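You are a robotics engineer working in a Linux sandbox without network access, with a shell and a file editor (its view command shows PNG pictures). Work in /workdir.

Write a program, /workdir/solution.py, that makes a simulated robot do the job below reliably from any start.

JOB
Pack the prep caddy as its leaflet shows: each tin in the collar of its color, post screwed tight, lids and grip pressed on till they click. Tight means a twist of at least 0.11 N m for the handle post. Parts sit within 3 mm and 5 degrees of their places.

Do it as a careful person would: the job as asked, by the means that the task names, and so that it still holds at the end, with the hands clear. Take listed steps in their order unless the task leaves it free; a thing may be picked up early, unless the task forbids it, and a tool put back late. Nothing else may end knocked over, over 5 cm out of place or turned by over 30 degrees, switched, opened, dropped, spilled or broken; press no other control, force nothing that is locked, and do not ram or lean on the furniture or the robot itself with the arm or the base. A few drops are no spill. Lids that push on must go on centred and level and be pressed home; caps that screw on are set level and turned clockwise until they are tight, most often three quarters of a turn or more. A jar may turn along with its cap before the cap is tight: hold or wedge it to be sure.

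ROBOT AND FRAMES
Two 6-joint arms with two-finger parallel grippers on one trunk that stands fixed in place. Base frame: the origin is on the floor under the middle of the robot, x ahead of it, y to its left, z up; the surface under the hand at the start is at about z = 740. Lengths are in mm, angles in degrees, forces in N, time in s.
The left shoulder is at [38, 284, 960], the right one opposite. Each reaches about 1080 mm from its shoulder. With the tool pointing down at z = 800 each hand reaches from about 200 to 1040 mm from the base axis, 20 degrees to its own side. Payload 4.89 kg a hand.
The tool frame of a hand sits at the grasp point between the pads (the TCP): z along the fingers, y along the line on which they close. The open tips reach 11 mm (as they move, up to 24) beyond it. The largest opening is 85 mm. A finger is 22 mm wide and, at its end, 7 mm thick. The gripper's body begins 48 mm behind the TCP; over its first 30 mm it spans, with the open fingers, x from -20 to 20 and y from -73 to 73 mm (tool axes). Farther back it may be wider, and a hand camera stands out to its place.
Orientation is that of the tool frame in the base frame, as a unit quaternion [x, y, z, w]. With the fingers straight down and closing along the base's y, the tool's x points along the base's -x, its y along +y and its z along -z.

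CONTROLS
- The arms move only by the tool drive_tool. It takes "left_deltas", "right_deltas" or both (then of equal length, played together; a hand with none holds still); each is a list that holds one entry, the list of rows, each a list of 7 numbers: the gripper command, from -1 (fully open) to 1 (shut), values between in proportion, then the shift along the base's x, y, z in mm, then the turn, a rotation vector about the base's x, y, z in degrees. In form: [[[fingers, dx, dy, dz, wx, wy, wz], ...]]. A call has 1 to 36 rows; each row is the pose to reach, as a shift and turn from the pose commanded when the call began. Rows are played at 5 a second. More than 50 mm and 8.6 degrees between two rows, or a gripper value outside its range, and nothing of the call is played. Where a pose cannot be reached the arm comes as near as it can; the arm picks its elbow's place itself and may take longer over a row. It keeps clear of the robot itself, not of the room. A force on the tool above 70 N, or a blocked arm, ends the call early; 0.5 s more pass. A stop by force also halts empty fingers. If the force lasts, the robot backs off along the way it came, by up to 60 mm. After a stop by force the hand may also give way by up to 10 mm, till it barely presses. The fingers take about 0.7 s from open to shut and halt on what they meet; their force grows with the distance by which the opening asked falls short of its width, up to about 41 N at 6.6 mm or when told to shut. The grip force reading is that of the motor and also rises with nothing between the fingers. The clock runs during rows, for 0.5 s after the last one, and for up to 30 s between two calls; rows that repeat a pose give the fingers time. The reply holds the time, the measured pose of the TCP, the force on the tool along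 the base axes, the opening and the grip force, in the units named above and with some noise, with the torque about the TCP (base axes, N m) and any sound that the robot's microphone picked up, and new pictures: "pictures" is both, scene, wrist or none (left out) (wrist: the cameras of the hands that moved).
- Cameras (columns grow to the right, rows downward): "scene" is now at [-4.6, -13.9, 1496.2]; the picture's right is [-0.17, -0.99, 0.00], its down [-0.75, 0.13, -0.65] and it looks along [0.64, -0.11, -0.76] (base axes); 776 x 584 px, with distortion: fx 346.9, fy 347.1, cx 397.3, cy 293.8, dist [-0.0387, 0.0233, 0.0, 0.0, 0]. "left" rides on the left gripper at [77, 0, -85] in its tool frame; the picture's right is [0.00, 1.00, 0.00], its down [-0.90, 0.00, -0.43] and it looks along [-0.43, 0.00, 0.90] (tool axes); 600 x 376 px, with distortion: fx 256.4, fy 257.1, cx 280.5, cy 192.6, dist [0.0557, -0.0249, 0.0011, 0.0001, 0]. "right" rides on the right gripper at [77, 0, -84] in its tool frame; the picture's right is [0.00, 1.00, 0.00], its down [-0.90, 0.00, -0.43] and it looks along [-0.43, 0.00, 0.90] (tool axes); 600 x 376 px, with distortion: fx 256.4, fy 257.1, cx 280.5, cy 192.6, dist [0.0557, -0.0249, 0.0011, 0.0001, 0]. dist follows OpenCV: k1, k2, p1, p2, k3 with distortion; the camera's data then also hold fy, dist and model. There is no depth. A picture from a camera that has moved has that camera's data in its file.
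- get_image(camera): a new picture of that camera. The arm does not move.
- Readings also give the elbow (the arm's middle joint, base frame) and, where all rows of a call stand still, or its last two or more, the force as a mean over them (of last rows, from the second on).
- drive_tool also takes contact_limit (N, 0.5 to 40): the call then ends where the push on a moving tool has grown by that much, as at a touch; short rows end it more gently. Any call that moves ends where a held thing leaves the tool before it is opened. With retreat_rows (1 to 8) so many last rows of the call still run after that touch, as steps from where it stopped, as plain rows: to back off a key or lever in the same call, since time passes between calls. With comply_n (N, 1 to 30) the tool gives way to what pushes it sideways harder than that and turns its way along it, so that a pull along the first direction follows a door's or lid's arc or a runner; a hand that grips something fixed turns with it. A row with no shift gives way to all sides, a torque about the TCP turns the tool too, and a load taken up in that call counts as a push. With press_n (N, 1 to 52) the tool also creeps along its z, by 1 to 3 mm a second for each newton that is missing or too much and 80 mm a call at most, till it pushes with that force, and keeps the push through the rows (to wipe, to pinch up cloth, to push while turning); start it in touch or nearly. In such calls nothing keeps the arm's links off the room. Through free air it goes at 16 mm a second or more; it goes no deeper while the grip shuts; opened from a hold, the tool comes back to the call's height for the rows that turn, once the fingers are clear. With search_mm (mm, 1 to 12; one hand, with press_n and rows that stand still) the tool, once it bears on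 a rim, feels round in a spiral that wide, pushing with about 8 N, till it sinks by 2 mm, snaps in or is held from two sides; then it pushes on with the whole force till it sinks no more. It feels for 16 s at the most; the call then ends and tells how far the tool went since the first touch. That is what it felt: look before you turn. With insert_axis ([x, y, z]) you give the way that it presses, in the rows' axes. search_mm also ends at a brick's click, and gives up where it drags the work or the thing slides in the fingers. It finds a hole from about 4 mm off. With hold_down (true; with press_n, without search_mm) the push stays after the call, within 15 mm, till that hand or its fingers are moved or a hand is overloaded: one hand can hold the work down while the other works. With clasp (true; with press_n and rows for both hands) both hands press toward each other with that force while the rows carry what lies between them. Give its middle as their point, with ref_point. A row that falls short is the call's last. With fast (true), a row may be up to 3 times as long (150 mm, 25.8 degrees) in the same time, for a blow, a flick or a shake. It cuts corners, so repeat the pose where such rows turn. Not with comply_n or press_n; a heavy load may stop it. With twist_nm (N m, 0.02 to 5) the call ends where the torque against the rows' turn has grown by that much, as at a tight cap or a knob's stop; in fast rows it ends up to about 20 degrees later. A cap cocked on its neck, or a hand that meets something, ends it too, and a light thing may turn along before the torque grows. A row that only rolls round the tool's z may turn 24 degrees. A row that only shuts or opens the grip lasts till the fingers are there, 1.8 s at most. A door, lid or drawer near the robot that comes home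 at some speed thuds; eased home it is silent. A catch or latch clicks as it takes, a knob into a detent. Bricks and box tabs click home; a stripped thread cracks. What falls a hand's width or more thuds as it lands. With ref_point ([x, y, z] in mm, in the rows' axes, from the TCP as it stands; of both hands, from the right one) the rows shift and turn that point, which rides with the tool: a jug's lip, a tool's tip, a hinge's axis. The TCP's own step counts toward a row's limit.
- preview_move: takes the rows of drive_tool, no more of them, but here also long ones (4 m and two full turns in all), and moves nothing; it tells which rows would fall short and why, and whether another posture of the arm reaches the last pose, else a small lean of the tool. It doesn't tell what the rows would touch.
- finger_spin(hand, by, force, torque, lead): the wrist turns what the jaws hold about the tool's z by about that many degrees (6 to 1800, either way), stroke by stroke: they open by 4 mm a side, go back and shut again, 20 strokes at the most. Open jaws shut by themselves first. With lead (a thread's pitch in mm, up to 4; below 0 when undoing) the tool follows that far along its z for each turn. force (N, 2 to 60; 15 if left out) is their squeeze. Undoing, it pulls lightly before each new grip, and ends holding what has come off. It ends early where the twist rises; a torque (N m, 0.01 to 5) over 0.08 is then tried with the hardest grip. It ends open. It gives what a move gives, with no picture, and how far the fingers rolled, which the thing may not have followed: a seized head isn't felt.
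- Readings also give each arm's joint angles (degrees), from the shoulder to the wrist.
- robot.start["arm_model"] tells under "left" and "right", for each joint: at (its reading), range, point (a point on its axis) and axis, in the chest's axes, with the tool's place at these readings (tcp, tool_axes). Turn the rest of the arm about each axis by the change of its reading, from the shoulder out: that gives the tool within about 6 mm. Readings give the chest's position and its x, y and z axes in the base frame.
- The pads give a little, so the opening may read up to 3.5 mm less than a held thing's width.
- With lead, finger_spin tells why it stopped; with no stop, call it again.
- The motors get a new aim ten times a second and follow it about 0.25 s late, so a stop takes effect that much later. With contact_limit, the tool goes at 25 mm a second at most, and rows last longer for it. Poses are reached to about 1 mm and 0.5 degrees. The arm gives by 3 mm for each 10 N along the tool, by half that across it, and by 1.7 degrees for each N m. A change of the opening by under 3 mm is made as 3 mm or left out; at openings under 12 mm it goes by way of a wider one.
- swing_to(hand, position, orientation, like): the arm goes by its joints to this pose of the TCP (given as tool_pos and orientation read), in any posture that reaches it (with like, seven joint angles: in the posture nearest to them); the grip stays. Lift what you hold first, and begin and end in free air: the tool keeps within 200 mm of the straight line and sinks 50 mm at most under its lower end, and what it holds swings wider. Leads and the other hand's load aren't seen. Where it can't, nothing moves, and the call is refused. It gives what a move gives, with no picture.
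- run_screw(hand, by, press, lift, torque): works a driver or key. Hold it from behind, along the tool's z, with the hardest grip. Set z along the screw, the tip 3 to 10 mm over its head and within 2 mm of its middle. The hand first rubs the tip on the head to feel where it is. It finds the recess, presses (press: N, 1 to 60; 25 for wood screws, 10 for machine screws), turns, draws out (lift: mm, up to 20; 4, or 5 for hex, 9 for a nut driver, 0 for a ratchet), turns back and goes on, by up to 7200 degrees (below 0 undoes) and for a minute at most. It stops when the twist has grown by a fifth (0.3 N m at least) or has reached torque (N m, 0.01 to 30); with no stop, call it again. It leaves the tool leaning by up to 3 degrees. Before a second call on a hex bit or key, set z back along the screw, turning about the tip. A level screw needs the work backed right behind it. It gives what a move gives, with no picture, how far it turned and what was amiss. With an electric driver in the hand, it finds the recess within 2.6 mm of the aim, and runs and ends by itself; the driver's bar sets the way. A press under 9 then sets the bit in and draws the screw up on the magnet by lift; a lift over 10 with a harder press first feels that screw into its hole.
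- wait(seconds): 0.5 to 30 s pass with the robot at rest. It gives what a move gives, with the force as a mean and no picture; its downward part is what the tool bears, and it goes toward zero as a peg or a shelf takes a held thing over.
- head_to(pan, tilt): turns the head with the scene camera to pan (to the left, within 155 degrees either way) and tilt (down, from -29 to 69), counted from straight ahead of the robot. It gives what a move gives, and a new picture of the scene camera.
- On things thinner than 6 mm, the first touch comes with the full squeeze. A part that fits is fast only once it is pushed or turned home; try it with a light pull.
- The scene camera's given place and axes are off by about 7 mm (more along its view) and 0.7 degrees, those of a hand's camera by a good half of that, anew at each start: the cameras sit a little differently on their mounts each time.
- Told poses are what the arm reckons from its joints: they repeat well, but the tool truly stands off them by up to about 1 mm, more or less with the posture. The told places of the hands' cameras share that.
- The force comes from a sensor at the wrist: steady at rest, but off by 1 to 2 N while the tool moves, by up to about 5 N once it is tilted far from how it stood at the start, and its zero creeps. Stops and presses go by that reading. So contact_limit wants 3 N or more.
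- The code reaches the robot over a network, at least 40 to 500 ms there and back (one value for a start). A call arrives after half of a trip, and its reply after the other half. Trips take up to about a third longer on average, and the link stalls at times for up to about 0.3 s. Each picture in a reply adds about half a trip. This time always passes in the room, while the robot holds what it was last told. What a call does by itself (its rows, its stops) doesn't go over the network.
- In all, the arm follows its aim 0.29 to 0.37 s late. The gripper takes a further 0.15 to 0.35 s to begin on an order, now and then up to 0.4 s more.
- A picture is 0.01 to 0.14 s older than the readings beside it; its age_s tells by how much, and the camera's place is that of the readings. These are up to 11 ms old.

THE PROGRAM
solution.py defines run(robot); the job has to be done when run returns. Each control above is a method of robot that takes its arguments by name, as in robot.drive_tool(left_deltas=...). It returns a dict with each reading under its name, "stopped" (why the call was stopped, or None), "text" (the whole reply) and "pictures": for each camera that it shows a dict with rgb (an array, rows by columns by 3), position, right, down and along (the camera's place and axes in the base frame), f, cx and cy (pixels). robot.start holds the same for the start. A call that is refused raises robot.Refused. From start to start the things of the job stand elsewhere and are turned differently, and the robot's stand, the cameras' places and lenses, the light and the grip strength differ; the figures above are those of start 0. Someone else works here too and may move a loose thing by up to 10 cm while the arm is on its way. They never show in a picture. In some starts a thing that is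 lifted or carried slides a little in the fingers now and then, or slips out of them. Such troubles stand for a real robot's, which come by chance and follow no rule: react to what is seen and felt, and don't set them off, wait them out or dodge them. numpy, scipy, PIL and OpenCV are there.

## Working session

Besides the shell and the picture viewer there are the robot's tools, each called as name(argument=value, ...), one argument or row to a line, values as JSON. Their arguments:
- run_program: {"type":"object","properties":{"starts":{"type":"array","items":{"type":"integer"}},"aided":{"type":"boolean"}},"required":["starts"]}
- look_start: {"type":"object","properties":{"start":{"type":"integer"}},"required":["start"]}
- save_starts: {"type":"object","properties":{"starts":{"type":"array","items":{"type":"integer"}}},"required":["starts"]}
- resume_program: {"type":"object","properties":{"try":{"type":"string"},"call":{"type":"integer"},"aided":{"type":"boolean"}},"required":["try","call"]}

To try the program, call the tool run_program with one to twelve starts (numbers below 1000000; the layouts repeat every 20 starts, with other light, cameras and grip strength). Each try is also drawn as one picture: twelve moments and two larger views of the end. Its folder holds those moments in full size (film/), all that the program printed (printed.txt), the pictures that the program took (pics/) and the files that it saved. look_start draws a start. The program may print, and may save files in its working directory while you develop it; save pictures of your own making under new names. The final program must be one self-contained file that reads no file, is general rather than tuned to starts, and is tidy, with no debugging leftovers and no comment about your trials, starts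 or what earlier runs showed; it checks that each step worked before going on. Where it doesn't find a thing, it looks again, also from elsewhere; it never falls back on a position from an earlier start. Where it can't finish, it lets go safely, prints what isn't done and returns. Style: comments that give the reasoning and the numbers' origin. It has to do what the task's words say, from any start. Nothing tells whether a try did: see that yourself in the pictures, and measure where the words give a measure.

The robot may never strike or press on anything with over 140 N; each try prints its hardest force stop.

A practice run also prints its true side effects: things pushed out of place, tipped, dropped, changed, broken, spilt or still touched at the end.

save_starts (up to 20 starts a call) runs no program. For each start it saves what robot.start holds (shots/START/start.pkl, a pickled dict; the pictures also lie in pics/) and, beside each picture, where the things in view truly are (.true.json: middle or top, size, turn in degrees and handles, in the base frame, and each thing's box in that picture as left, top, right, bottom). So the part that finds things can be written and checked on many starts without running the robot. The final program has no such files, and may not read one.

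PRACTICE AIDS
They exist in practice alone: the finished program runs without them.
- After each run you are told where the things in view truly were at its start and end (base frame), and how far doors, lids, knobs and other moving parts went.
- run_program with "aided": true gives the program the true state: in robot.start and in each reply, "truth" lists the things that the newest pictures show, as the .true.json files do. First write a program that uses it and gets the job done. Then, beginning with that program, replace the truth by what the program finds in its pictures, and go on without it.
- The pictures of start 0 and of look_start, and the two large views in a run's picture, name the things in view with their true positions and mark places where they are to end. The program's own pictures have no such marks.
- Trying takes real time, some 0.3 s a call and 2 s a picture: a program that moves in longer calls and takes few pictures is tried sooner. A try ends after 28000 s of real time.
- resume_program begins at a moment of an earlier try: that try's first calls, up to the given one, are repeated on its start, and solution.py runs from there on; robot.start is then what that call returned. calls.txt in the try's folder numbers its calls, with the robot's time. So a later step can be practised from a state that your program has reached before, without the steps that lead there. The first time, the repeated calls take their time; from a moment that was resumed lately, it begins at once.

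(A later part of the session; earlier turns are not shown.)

View /workdir/pics/m0.png

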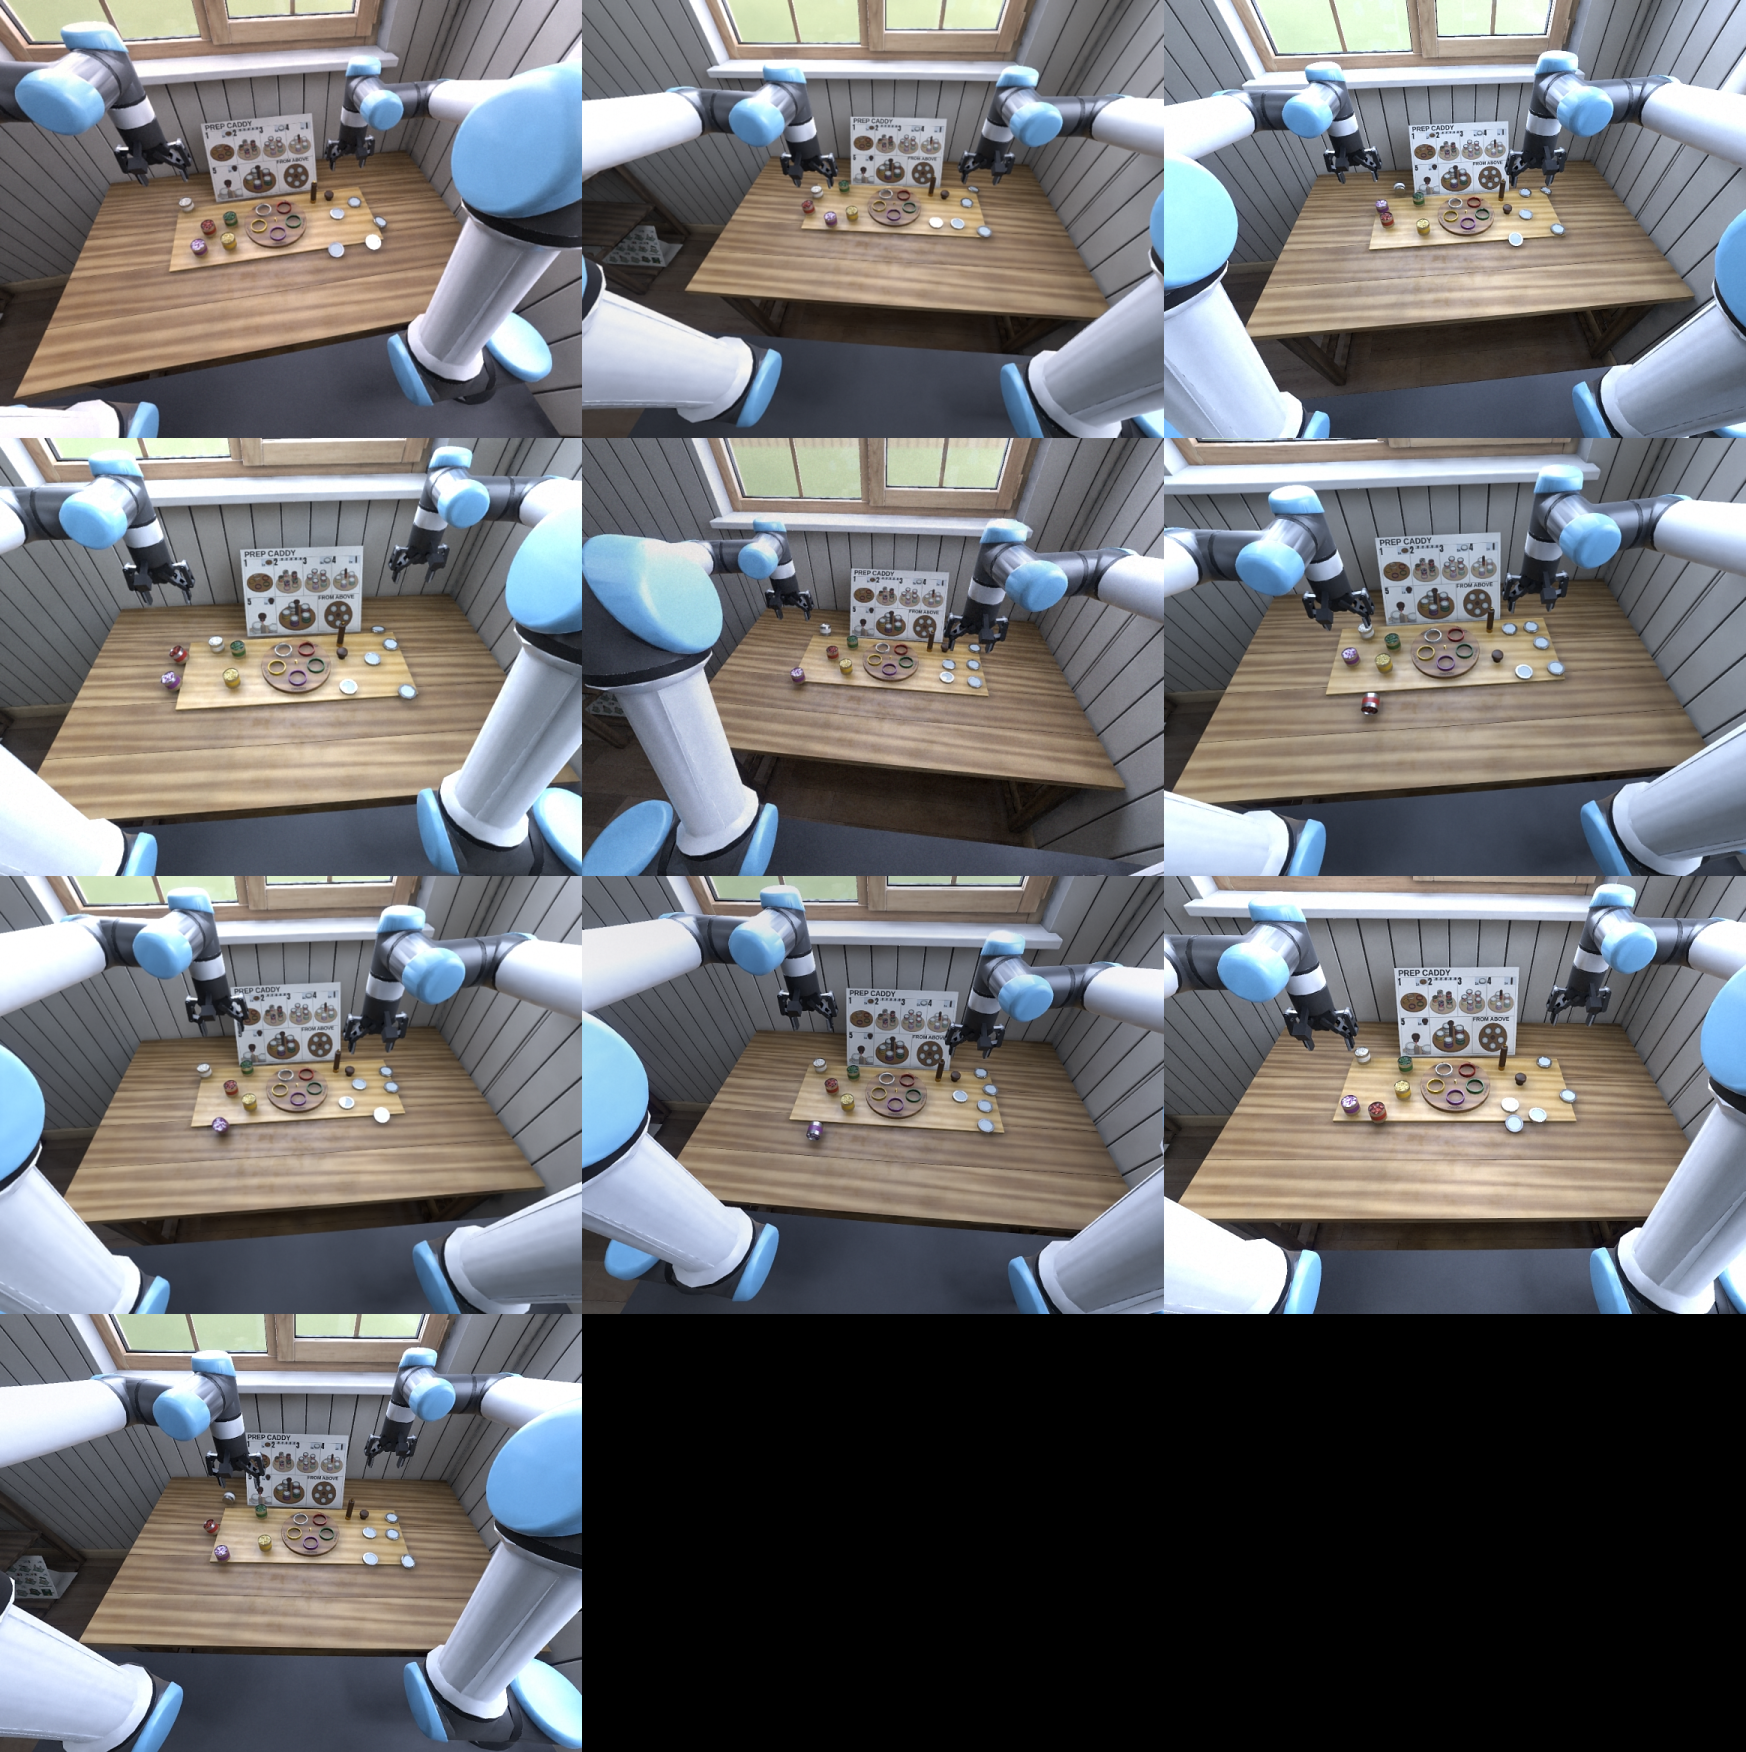

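View /workdir/pics/m1.png

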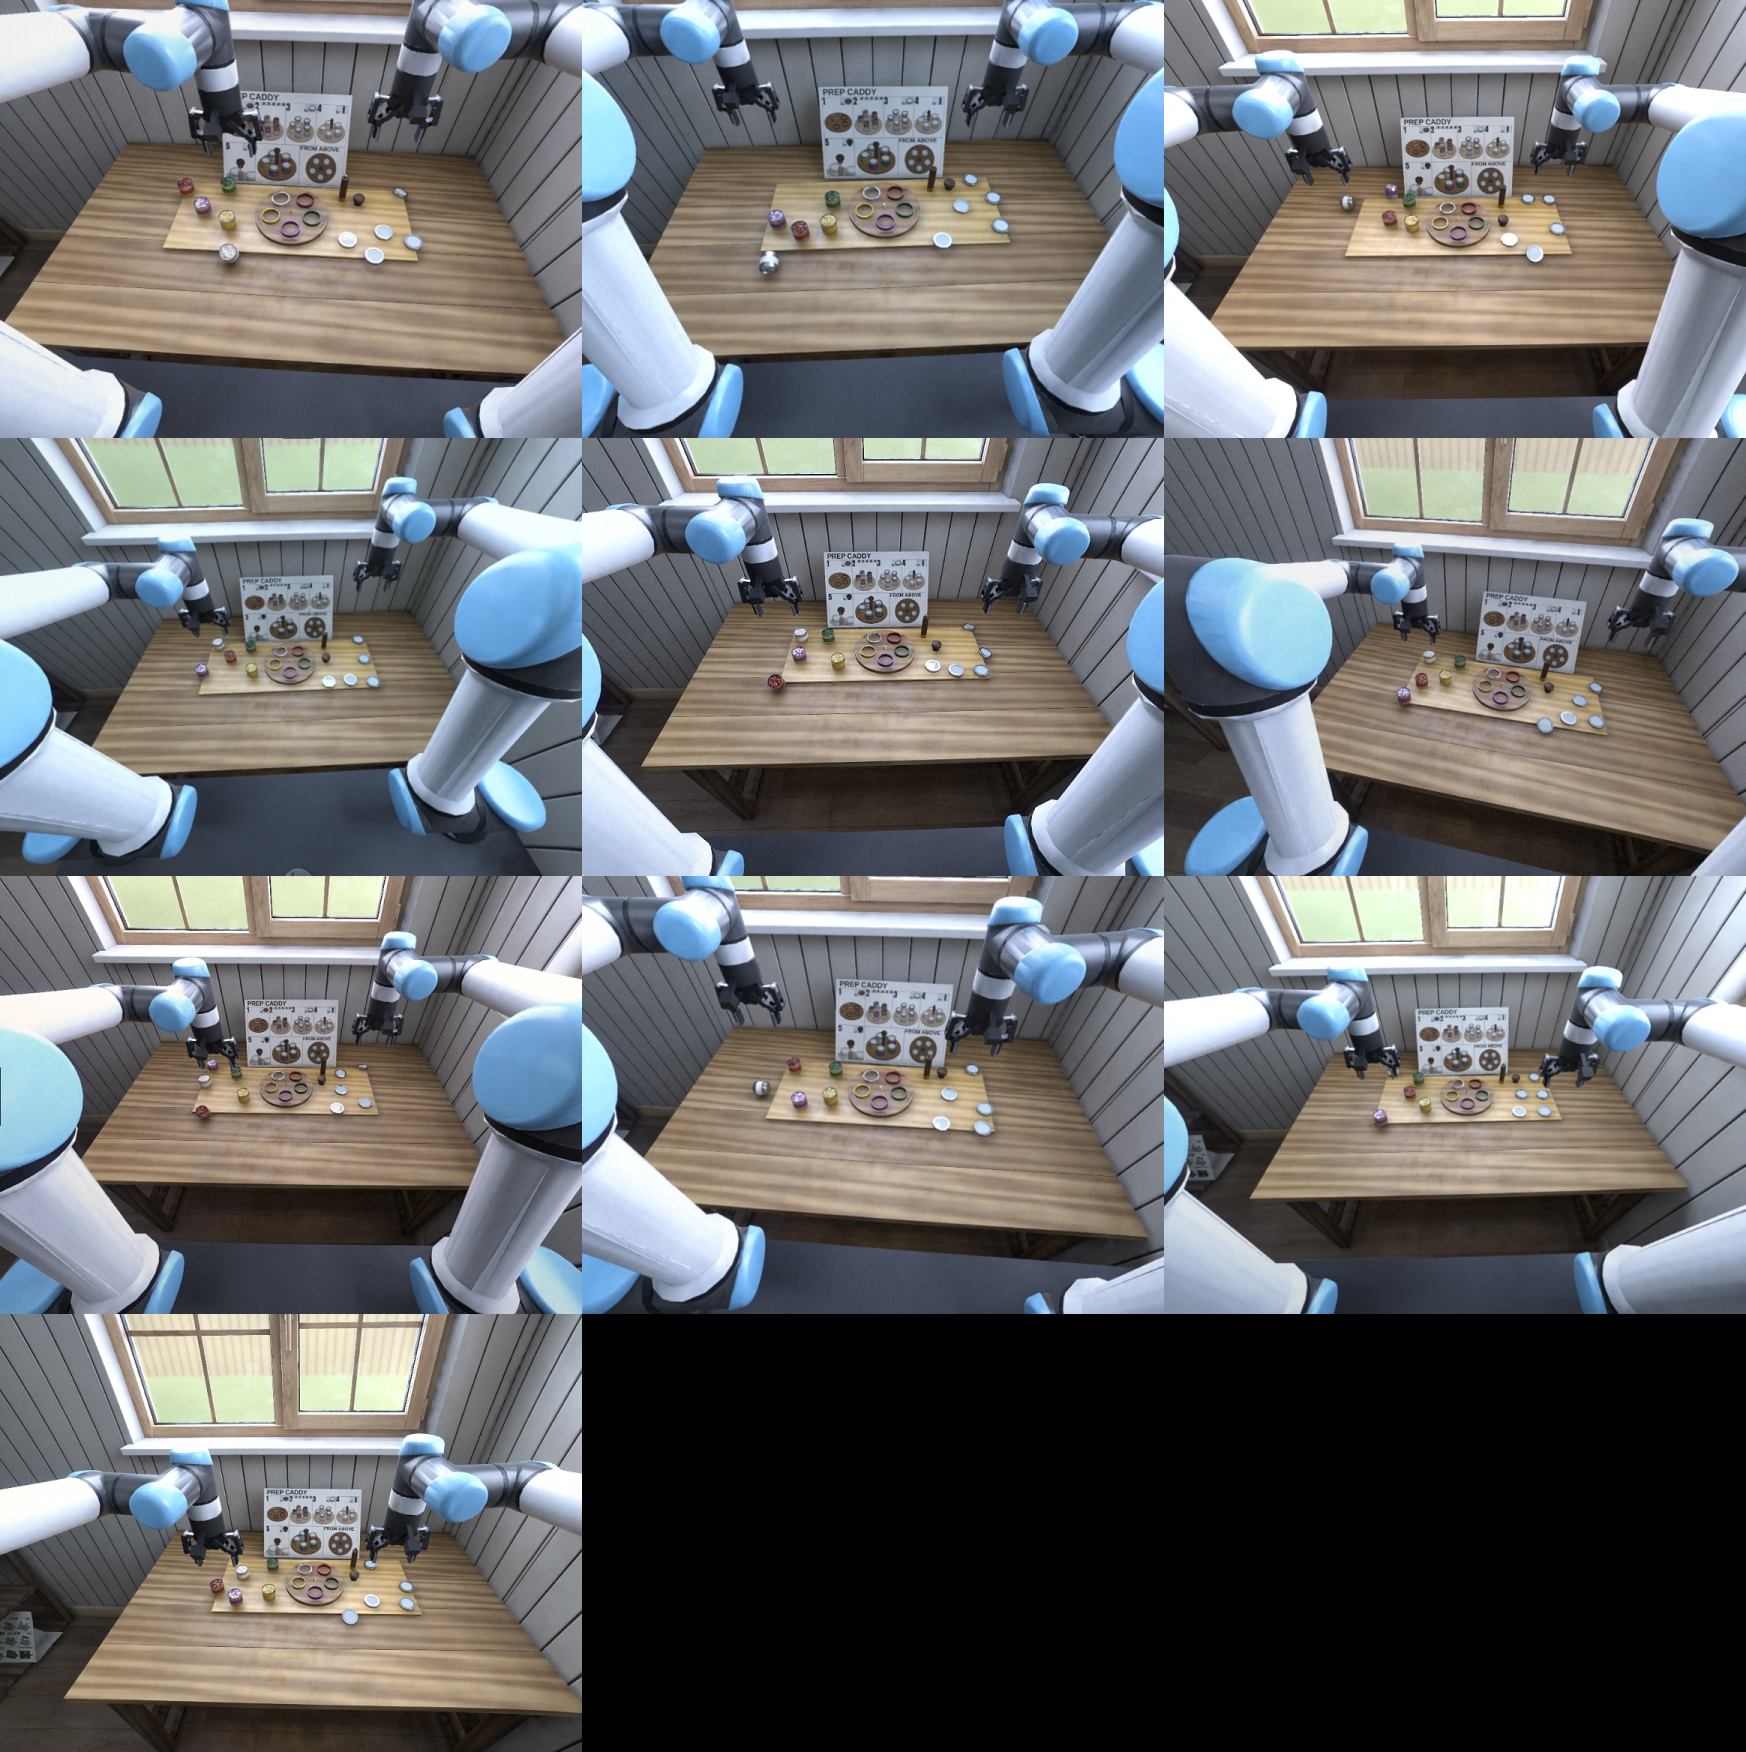

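```bash
mkdir -p /workdir/dev && cd /workdir && cat > dev/lib0.py <<'E'
import numpy as np, cv2, pickle
from scipy.spatial.transform import Rotation as Rot
DOWN = np.diag([-1.0, 1.0, -1.0])
def rot(v): return Rot.from_rotvec(np.asarray(v, float), degrees=True).as_matrix()
def rotvec(R): return Rot.from_matrix(R).as_rotvec(degrees=True)
def down(yaw=0, pitch=0): return rot([0,0,yaw]) @ rot([0,-pitch,0]) @ DOWN
def gcmd(w): return float(np.clip(1 - 2*w/85.0, -1, 1))
class B:
    def __init__(s, robot):
        s.r = robot; s.st = dict(robot.start); s.g = {'left': -1.0, 'right': -1.0}; s.log = []
    def upd(s, rep):
        s.st.update(rep); return rep
    def pose(s, h): return np.array(s.st[h+'_tool_pos']), Rot.from_quat(s.st[h+'_orientation']).as_matrix()
    def rows(s, h, rows, **k):
        return s.upd(s.r.drive_tool(**{h+'_deltas': [[[float(x) for x in r] for r in rows]]}, **k))
    def go(s, h, p=None, R=None, g=None, step=40, ang=8, hold=0, **k):
        p0, R0 = s.pose(h)
        if g is not None: s.g[h] = g
        d = np.zeros(3) if p is None else np.array(p, float) - p0
        w = np.zeros(3) if R is None else rotvec(R @ R0.T)
        n = int(max(1, np.ceil(np.linalg.norm(d)/step), np.ceil(np.linalg.norm(w)/ang)))
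        rows = [[s.g[h], *(d*i/n), *(w*i/n)] for i in range(1, n+1)]
        rows += [rows[-1]]*hold
        rep = s.rows(h, rows, **k)
        p1, R1 = s.pose(h)
        print(h, 't', rep['time_s'], 'at', p1, 'err', np.round(p1-p0-d, 2), np.round(rotvec(R1 @ (rot(w)@R0).T), 2), 'F', rep[h+'_ft_force'], rep[h+'_torque'], 'gap', rep[h+'_finger_gap'], rep[h+'_grip_force'], rep['stopped'], rep.get('sound'))
        return rep
    def snap(s, cam, tag):
        rep = s.r.get_image(camera=cam)
        pic = dict(rep['pictures'][cam]); pic['tag'] = tag; pic['cam'] = cam; pic['truth'] = rep.get('truth')
        if cam != 'scene': pic['tcp'], pic['R'] = s.pose(cam)
        s.log.append(pic); return pic
    def save(s): pickle.dump(s.log, open('log.pkl', 'wb'))
E
cat > dev/e1.py <<'E'
def run(robot):
    b = B(robot)
    print(robot.start.get('truth'))
    rep = b.go('right', [720, -30, 960], down(0, 45), pictures='wrist')
    print(rep['text']); print([k for k in rep])
    b.snap('right', 'leaflet')
    r = robot.get_image(camera='right'); print(r['text'], list(r))
    for y in (80, -130):
      for z in (990, 880):
        b.go('right', [790 if z>900 else 770, y, z+(0 if z>900 else 20)], down(0, 45)); b.snap('right', 'leaflet')
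      b.go('right', [720, -30, 980], down(0, 45))
    b.go('right', [623, -45, 950], down()); b.snap('right', 'caddy')
    b.go('right', [623, -45, 850], down()); b.snap('right', 'caddy')
    b.go('right', [623, -45, 810], down()); b.snap('right', 'caddy')
    b.go('right', [623, -45, 900], down(60)); b.snap('right', 'caddy')
    b.go('right', [623, -45, 900], down(-60)); b.snap('right', 'caddy')
    b.go('right', [623, -280, 900], down()); b.snap('right', 'lid')
    b.go('right', [623, -280, 800], down()); b.snap('right', 'lid')
    b.go('right', [670, -270, 810], down(0,35)); b.snap('right', 'grip')
    b.go('right', [620, -205, 840], down(0,40))
    b.go('right', [680, -205, 840], down(0,40)); b.snap('right', 'post')
    b.go('right', [468, -233, 810], down()); b.snap('right', 'lid')
    b.go('right', [500, -300, 1000], down())
    b.go('left', [600, 190, 920], down()); b.snap('left', 'tins')
    b.go('left', [542, 223, 840], down()); b.snap('left', 'tins')
    b.go('left', [480, 190, 830], down(0,35)); b.snap('left', 'tins')
    b.go('left', [600, 190, 920], down())
    b.go('left', [756, 285, 840], down()); b.snap('left', 'tins')
    b.go('left', [540, -45, 900], down(0,35))
    b.go('left', [560, -45, 820], down(0,35)); b.snap('left', 'caddy')
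    b.go('left', [500, 200, 950], down())
    for g in (-0.8,-0.6,-0.4,-0.2,0,0.3,0.6,1):
        b.go('left', g=g, hold=3); b.snap('left', 'fing')
    b.save()
E
cat dev/lib0.py dev/e1.py > solution.py
```

```text
(no output)
```

run_program(
  starts=[0],
  aided=true,
)

```text
start 0: the program ran to its end; ended at 69 s after 64 calls; force stops 0; side effects: none; picture: runs/002_start0/film.png
truly, at the start (base frame, mm): tin of diced onion middle [542.0, 223.0, 775.0], turned 20.0 degrees; tin of diced poblano middle [649.0, 117.0, 775.0], turned 137.0 degrees; tin of diced chile middle [623.0, 195.0, 775.0], turned -90.0 degrees; tin of white beans middle [756.0, 285.0, 775.0], turned -37.0 degrees; tin of minced garlic middle [553.0, 125.0, 775.0], turned -90.0 degrees; window lid middle [468.0, -233.0, 754.0], turned 174.0 degrees; window lid middle [474.0, -369.0, 755.0], turned -16.0 degrees; window lid middle [623.0, -280.0, 758.0], turned -90.0 degrees; window lid middle [558.0, -428.0, 754.0], turned 82.0 degrees; window lid middle [671.0, -365.0, 758.0], turned -34.0 degrees; handle post middle [708.0, -205.0, 806.0], turned -90.0 degrees; ball grip middle [713.0, -270.0, 769.0], turned -90.0 degrees; prep caddy middle [623.0, -45.0, 767.0], turned -90.0 degrees; bamboo prep board middle [623.0, -45.0, 752.0], turned -90.0 degrees; caddy leaflet middle [883.0, -30.0, 873.0], turned -90.0 degrees
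truly, at the end (base frame, mm): tin of diced onion middle [542.0, 223.0, 775.0], turned 20.0 degrees; tin of diced poblano middle [649.0, 117.0, 775.0], turned 137.0 degrees; tin of diced chile middle [623.0, 195.0, 775.0], turned -90.0 degrees; tin of white beans middle [756.0, 285.0, 775.0], turned -37.0 degrees; tin of minced garlic middle [553.0, 125.0, 775.0], turned -90.0 degrees; window lid middle [468.0, -233.0, 754.0], turned 174.0 degrees; window lid middle [474.0, -369.0, 755.0], turned -16.0 degrees; window lid middle [623.0, -280.0, 758.0], turned -90.0 degrees; window lid middle [558.0, -428.0, 754.0], turned 82.0 degrees; window lid middle [671.0, -365.0, 758.0], turned -34.0 degrees; handle post middle [708.0, -205.0, 806.0], turned -90.0 degrees; ball grip middle [713.0, -270.0, 769.0], turned -90.0 degrees; prep caddy middle [623.0, -45.0, 767.0], turned -90.0 degrees; bamboo prep board middle [623.0, -45.0, 752.0], turned -90.0 degrees
.2 at [ 680.3 -205.7  839.7] err [ 0.3 -0.7 -0.3] [0.32 0.23 0.12] F [0.3, -1.5, 0.3] [0.07, 0.15, 0.15] gap 85.3 0.0 None None
right t 34.3 at [ 467.5 -232.4  810.4] err [-0.5  0.6  0.4] [-0.11 -0.46 -0.11] F [0.0, 0.0, 0.0] [0.0, 0.02, 0.02] gap 85.3 0.1 None None
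right t 36.4 at [ 500.4 -300.6  999.5] err [ 0.4 -0.6 -0.5] [ 0.23 -0.11 -0.11] F [0.1, -0.2, -0.4] [0.01, 0.01, -0.01] gap 85.3 0.1 None None
left t 38.2 at [599.6 190.2 920.1] err [-0.4  0.2  0.1] [0.   0.11 0.  ] F [0.9, -0.7, -0.3] [0.12, 0.13, 0.01] gap 85.3 0.0 None None
left t 39.7 at [542.7 223.1 839.6] err [ 0.7  0.1 -0.4] [-0.11 -0.11 -0.  ] F [-0.1, -0.7, 0.6] [0.11, 0.0, 0.03] gap 85.3 0.1 None None
left t 41.6 at [478.9 190.1 831.1] err [-1.1  0.1  1.1] [0.11 0.09 0.03] F [2.4, -0.9, 1.3] [0.14, 0.36, 0.08] gap 85.3 0.1 None None
left t 43.6 at [600.8 189.6 919.2] err [ 0.8 -0.4 -0.8] [-0.23  0.   -0.11] F [0.1, -0.7, -0.1] [0.08, 0.01, -0.02] gap 85.3 0.1 None None
left t 45.3 at [755.8 285.1 840.6] err [-0.2  0.1  0.6] [ 0.23  0.11 -0.11] F [-0.1, -0.9, 0.4] [0.15, -0.01, 0.02] gap 85.3 0.1 None None
left t 48.2 at [539.5 -45.3 899.5] err [-0.5 -0.3 -0.5] [-0.14 -0.28  0.44] F [1.9, -1.3, 1.2] [0.15, 0.33, 0.09] gap 85.3 0.0 None None
left t 49.5 at [560.6 -44.5 819.8] err [ 0.6  0.5 -0.2] [ 0.   -0.17 -0.  ] F [1.6, -1.1, 1.1] [0.15, 0.26, 0.11] gap 85.3 0.0 None None
left t 52.1 at [499.6 199.4 949.9] err [-0.4 -0.6 -0.1] [-0.23  0.   -0.11] F [0.0, 0.0, -0.4] [0.03, 0.0, 0.01] gap 85.3 0.1 None None
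left t 53.8 at [499.7 200.  950.1] err [0.1 0.6 0.2] [ 0.11  0.11 -0.  ] F [0.0, -1.2, 0.1] [0.17, 0.0, 0.01] gap 76.4 0.1 None None
left t 55.9 at [499.7 200.  950.1] err [0. 0. 0.] [0. 0. 0.] F [0.1, -0.8, -0.2] [0.11, 0.03, 0.01] gap 68.4 0.1 None None
left t 57.8 at [499.7 200.  950.1] err [0. 0. 0.] [0. 0. 0.] F [0.3, -0.9, -0.3] [0.13, 0.05, 0.01] gap 59.3 0.0 None None
left t 60.0 at [499.7 200.  950.1] err [0. 0. 0.] [0. 0. 0.] F [0.1, -0.6, -0.1] [0.08, 0.03, 0.01] gap 51.2 0.0 None None
left t 62.2 at [499.7 200.  950.1] err [0. 0. 0.] [0. 0. 0.] F [0.2, -0.9, -0.1] [0.13, 0.03, 0.02] gap 42.4 0.0 None None
left t 64.5 at [499.7 200.  950.1] err [0. 0. 0.] [0. 0. 0.] F [0.2, -0.7, -0.2] [0.09, 0.04, 0.01] gap 30.4 0.1 None None
left t 66.6 at [499.7 200.  950.1] err [0. 0. 0.] [0. 0. 0.] F [0.3, -0.9, -0.4] [0.13, 0.06, 0.01] gap 17.2 0.0 None None
left t 69.0 at [499.7 200.  950.1] err [0. 0. 0.] [0. 0. 0.] F [-0.2, -0.9, -0.4] [0.13, -0.01, 0.02] gap 0.0 30.1 None None
```

```bash
cd /workdir && ls runs runs/002_start0 && ls runs/002_start0/pics | head -8 && cut -c1-400 runs/002_start0/printed.txt | sed -n 2,60p; head -5 runs/002_start0/calls.txt
```

```text
runs:
002_start0

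runs/002_start0:
calls.txt
film
film.png
log.pkl
pics
printed.txt
solution.py
000_left.json
000_left.png
000_right.json
000_right.png
000_scene.json
000_scene.png
001_right.json
001_right.png
right t 2.1 at [720.  -30.7 960.6] err [ 0.  -0.7  0.6] [ 0.04  0.08 -0.11] F [0.6, -1.7, 0.3] [0.07, 0.19, 0.18] gap 85.3 0.0 None None
time_s: 2.1
left_tool_pos: [519.2, 210.8, 1096.7]
left_orientation: [0.0, 1.0, 0.0, 0.0]
left_ft_force: [0.5, -0.1, -0.3]
left_torque: [0.03, 0.08, 0.02]
left_finger_gap: 85.3
left_grip_force: 0.1
left_joint angles: [9.1, -0.4, 0.0, 97.2, 96.8, 90.0, 9.1]
left_elbow: [55.8, 414.1, 1385.0]
right_tool_pos: [720.0, -30.7, 960.6]
right_orientation: [0.001, 0.924, 0.0, 0.382]
right_ft_force: [0.6, -1.7, 0.3]
right_torque: [0.07, 0.19, 0.18]
right_finger_gap: 85.3
right_grip_force: 0.0
right_joint angles: [26.1, 33.4, 0.0, 96.2, 171.4, 108.1, 19.3]
right_elbow: [267.0, -311.0, 1314.9]
right joints allow a turn about the tool's z of: [150.0, -190.0]
chest position: [-0.0, 0.1, 960.1]
chest axes: [[1.0, 0.0001, 0.0], [-0.0001, 1.0, 0.0001], [0.0, -0.0001, 1.0]]
head pan, tilt: [-9.7, 49.7]
['stopped', 'text', 'time_s', 'left_tool_pos', 'left_orientation', 'left_ft_force', 'left_torque', 'left_finger_gap', 'left_grip_force', 'left_joint angles', 'left_elbow', 'right_tool_pos', 'right_orientation', 'right_ft_force', 'right_torque', 'right_finger_gap', 'right_grip_force', 'right_joint angles', 'right_elbow', "right joints allow a turn about the tool's z of", 'chest position', 'chest ax
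taken ['stopped', 'text', 'taken', 'truth', 'pictures']
right t 4.1 at [789.4  81.1 989.6] err [-0.6  1.1 -0.4] [-0.19 -0.03  0.17] F [0.7, -1.5, 0.6] [0.06, 0.25, 0.16] gap 85.3 0.2 None None
right t 5.6 at [769.9  79.9 899.6] err [-0.1 -0.1 -0.4] [-0.03 -0.28  0.36] F [1.0, -1.3, 0.6] [0.04, 0.28, 0.15] gap 85.3 0.1 None None
right t 7.4 at [721.  -30.7 980.1] err [ 1.  -0.7  0.1] [ 0.28 -0.03 -0.38] F [1.3, -1.2, 0.2] [0.04, 0.27, 0.13] gap 85.3 0.1 None None
right t 8.9 at [ 789.4 -129.6  990.4] err [-0.6  0.4  0.4] [0.17 0.23 0.19] F [0.7, -0.8, 0.2] [-0.02, 0.2, 0.09] gap 85.3 0.0 None None
right t 10.5 at [ 769.9 -130.2  899.5] err [-0.1 -0.2 -0.5] [-0.3   0.08  0.12] F [0.9, -1.5, 1.1] [0.07, 0.31, 0.16] gap 85.3 0.1 None None
right t 12.2 at [720.1 -30.3 980.2] err [ 0.1 -0.3  0.2] [ 0.11 -0.03 -0.57] F [1.2, -1.6, 0.3] [0.06, 0.26, 0.16] gap 85.3 0.0 None None
right t 14.1 at [623.1 -44.5 950.2] err [0.1 0.5 0.2] [ 0.23 -0.34  0.11] F [0.1, 0.1, 0.1] [-0.01, 0.03, 0.02] gap 85.3 0.0 None None
right t 15.6 at [623.1 -44.9 849.7] err [ 0.1  0.1 -0.3] [0.11 0.34 0.11] F [0.1, -0.4, 0.4] [0.03, 0.02, 0.01] gap 85.3 0.1 None None
right t 16.8 at [623.1 -45.3 810.1] err [ 0.1 -0.3  0.1] [-0.23  0.11  0.11] F [0.0, -0.4, 0.4] [0.03, 0.0, 0.01] gap 85.3 0.0 None None
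right t 19.3 at [622.9 -45.2 900.3] err [-0.1 -0.2  0.3] [ 0.16 -0.04  0.1 ] F [-0.1, -0.3, 0.0] [0.01, -0.01, 0.0] gap 85.3 0.0 None None
right t 23.4 at [623.3 -44.5 899.4] err [ 0.3  0.5 -0.6] [-0.26  0.02 -0.51] F [0.1, -0.4, -0.1] [0.04, 0.03, 0.01] gap 85.3 0.0 None None
right t 26.0 at [ 622.5 -279.9  900.5] err [-0.5  0.1  0.5] [0.23 0.11 0.46] F [-0.2, 0.0, 0.2] [-0.01, -0.01, 0.01] gap 85.3 0.1 None None
right t 27.6 at [ 623.3 -280.   799.9] err [ 0.3  0.  -0.1] [-0.11  0.11 -0.23] F [-0.2, -0.3, 0.4] [0.04, -0.02, -0.01] gap 85.3 0.0 None None
right t 29.5 at [ 669.3 -269.8  810.3] err [-0.7  0.2  0.3] [-0.03 -0.17  0.11] F [0.1, -1.3, 0.3] [0.08, 0.13, 0.1] gap 85.3 0.0 None None
right t 31.1 at [ 620.4 -204.9  839.7] err [ 0.4  0.1 -0.3] [-0.25  0.23  0.03] F [0.4, -2.0, 0.3] [0.13, 0.19, 0.17] gap 85.3 0.0 None None
right t 32.2 at [ 680.3 -205.7  839.7] err [ 0.3 -0.7 -0.3] [0.32 0.23 0.12] F [0.3, -1.5, 0.3] [0.07, 0.15, 0.15] gap 85.3 0.0 None None
right t 34.3 at [ 467.5 -232.4  810.4] err [-0.5  0.6  0.4] [-0.11 -0.46 -0.11] F [0.0, 0.0, 0.0] [0.0, 0.02, 0.02] gap 85.3 0.1 None None
right t 36.4 at [ 500.4 -300.6  999.5] err [ 0.4 -0.6 -0.5] [ 0.23 -0.11 -0.11] F [0.1, -0.2, -0.4] [0.01, 0.01, -0.01] gap 85.3 0.1 None None
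left t 38.2 at [599.6 190.2 920.1] err [-0.4  0.2  0.1] [0.   0.11 0.  ] F [0.9, -0.7, -0.3] [0.12, 0.13, 0.01] gap 85.3 0.0 None None
left t 39.7 at [542.7 223.1 839.6] err [ 0.7  0.1 -0.4] [-0.11 -0.11 -0.  ] F [-0.1, -0.7, 0.6] [0.11, 0.0, 0.03] gap 85.3 0.1 None None
left t 41.6 at [478.9 190.1 831.1] err [-1.1  0.1  1.1] [0.11 0.09 0.03] F [2.4, -0.9, 1.3] [0.14, 0.36, 0.08] gap 85.3 0.1 None None
left t 43.6 at [600.8 189.6 919.2] err [ 0.8 -0.4 -0.8] [-0.23  0.   -0.11] F [0.1, -0.7, -0.1] [0.08, 0.01, -0.02] gap 85.3 0.1 None None
left t 45.3 at [755.8 285.1 840.6] err [-0.2  0.1  0.6] [ 0.23  0.11 -0.11] F [-0.1, -0.9, 0.4] [0.15, -0.01, 0.02] gap 85.3 0.1 None None
left t 48.2 at [539.5 -45.3 899.5] err [-0.5 -0.3 -0.5] [-0.14 -0.28  0.44] F [1.9, -1.3, 1.2] [0.15, 0.33, 0.09] gap 85.3 0.0 None None
left t 49.5 at [560.6 -44.5 819.8] err [ 0.6  0.5 -0.2] [ 0.   -0.17 -0.  ] F [1.6, -1.1, 1.1] [0.15, 0.26, 0.11] gap 85.3 0.0 None None
left t 52.1 at [499.6 199.4 949.9] err [-0.4 -0.6 -0.1] [-0.23  0.   -0.11] F [0.0, 0.0, -0.4] [0.03, 0.0, 0.01] gap 85.3 0.1 None None
left t 53.8 at [499.7 200.  950.1] err [0.1 0.6 0.2] [ 0.11  0.11 -0.  ] F [0.0, -1.2, 0.1] [0.17, 0.0, 0.01] gap 76.4 0.1 None None
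left t 55.9 at [499.7 200.  950.1] err [0. 0. 0.] [0. 0. 0.] F [0.1, -0.8, -0.2] [0.11, 0.03, 0.01] gap 68.4 0.1 None None
left t 57.8 at [499.7 200.  950.1] err [0. 0. 0.] [0. 0. 0.] F [0.3, -0.9, -0.3] [0.13, 0.05, 0.01] gap 59.3 0.0 None None
left t 60.0 at [499.7 200.  950.1] err [0. 0. 0.] [0. 0. 0.] F [0.1, -0.6, -0.1] [0.08, 0.03, 0.01] gap 51.2 0.0 None None
left t 62.2 at [499.7 200.  950.1] err [0. 0. 0.] [0. 0. 0.] F [0.2, -0.9, -0.1] [0.13, 0.03, 0.02] gap 42.4 0.0 None None
left t 64.5 at [499.7 200.  950.1] err [0. 0. 0.] [0. 0. 0.] F [0.2, -0.7, -0.2] [0.09, 0.04, 0.01] gap 30.4 0.1 None None
left t 66.6 at [499.7 200.  950.1] err [0. 0. 0.] [0. 0. 0.] F [0.3, -0.9, -0.4] [0.13, 0.06, 0.01] gap 17.2 0.0 None None
left t 69.0 at [499.7 200.  950.1] err [0. 0. 0.] [0. 0. 0.] F [-0.2, -0.9, -0.4] [0.13, -0.01, 0.02] gap 0.0 30.1 None None
1 2.1 s drive_tool
2 2.3 s get_image
3 2.5 s get_image
4 4.1 s drive_tool
5 4.2 s get_image
```

```bash
cd /workdir && cat > dev/mont.py <<'E'
import cv2, numpy as np
def mont(ims, cols, path, scale=1.0, rgb=True):
    ims=[cv2.resize(i,None,fx=scale,fy=scale,interpolation=cv2.INTER_CUBIC if scale>1 else cv2.INTER_AREA) if scale!=1 else i for i in ims]
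    H=max(i.shape[0] for i in ims); W=max(i.shape[1] for i in ims)
    rows=(len(ims)+cols-1)//cols
    out=np.zeros((rows*H,cols*W,3),np.uint8)
    for k,i in enumerate(ims): out[k//cols*H:k//cols*H+i.shape[0],k%cols*W:k%cols*W+i.shape[1]]=i
    cv2.imwrite(path,out[...,::-1] if rgb else out)
E
python3 -c "
import pickle,sys,numpy as np; sys.path.insert(0,'dev')
from mont import mont
L=pickle.load(open('runs/002_start0/log.pkl','rb'))
print([(i,p['tag']) for i,p in enumerate(L)])
mont([np.ascontiguousarray(p['rgb'][::-1,::-1]) for p in [L[1],L[3],L[2],L[4]]],2,'pics/a.png',1.3)
mont([p['rgb'] for p in L[5:20]],3,'pics/b.png',1)
"
```

```text
[(0, 'leaflet'), (1, 'leaflet'), (2, 'leaflet'), (3, 'leaflet'), (4, 'leaflet'), (5, 'caddy'), (6, 'caddy'), (7, 'caddy'), (8, 'caddy'), (9, 'caddy'), (10, 'lid'), (11, 'lid'), (12, 'grip'), (13, 'post'), (14, 'lid'), (15, 'tins'), (16, 'tins'), (17, 'tins'), (18, 'tins'), (19, 'caddy'), (20, 'fing'), (21, 'fing'), (22, 'fing'), (23, 'fing'), (24, 'fing'), (25, 'fing'), (26, 'fing'), (27, 'fing')]
```

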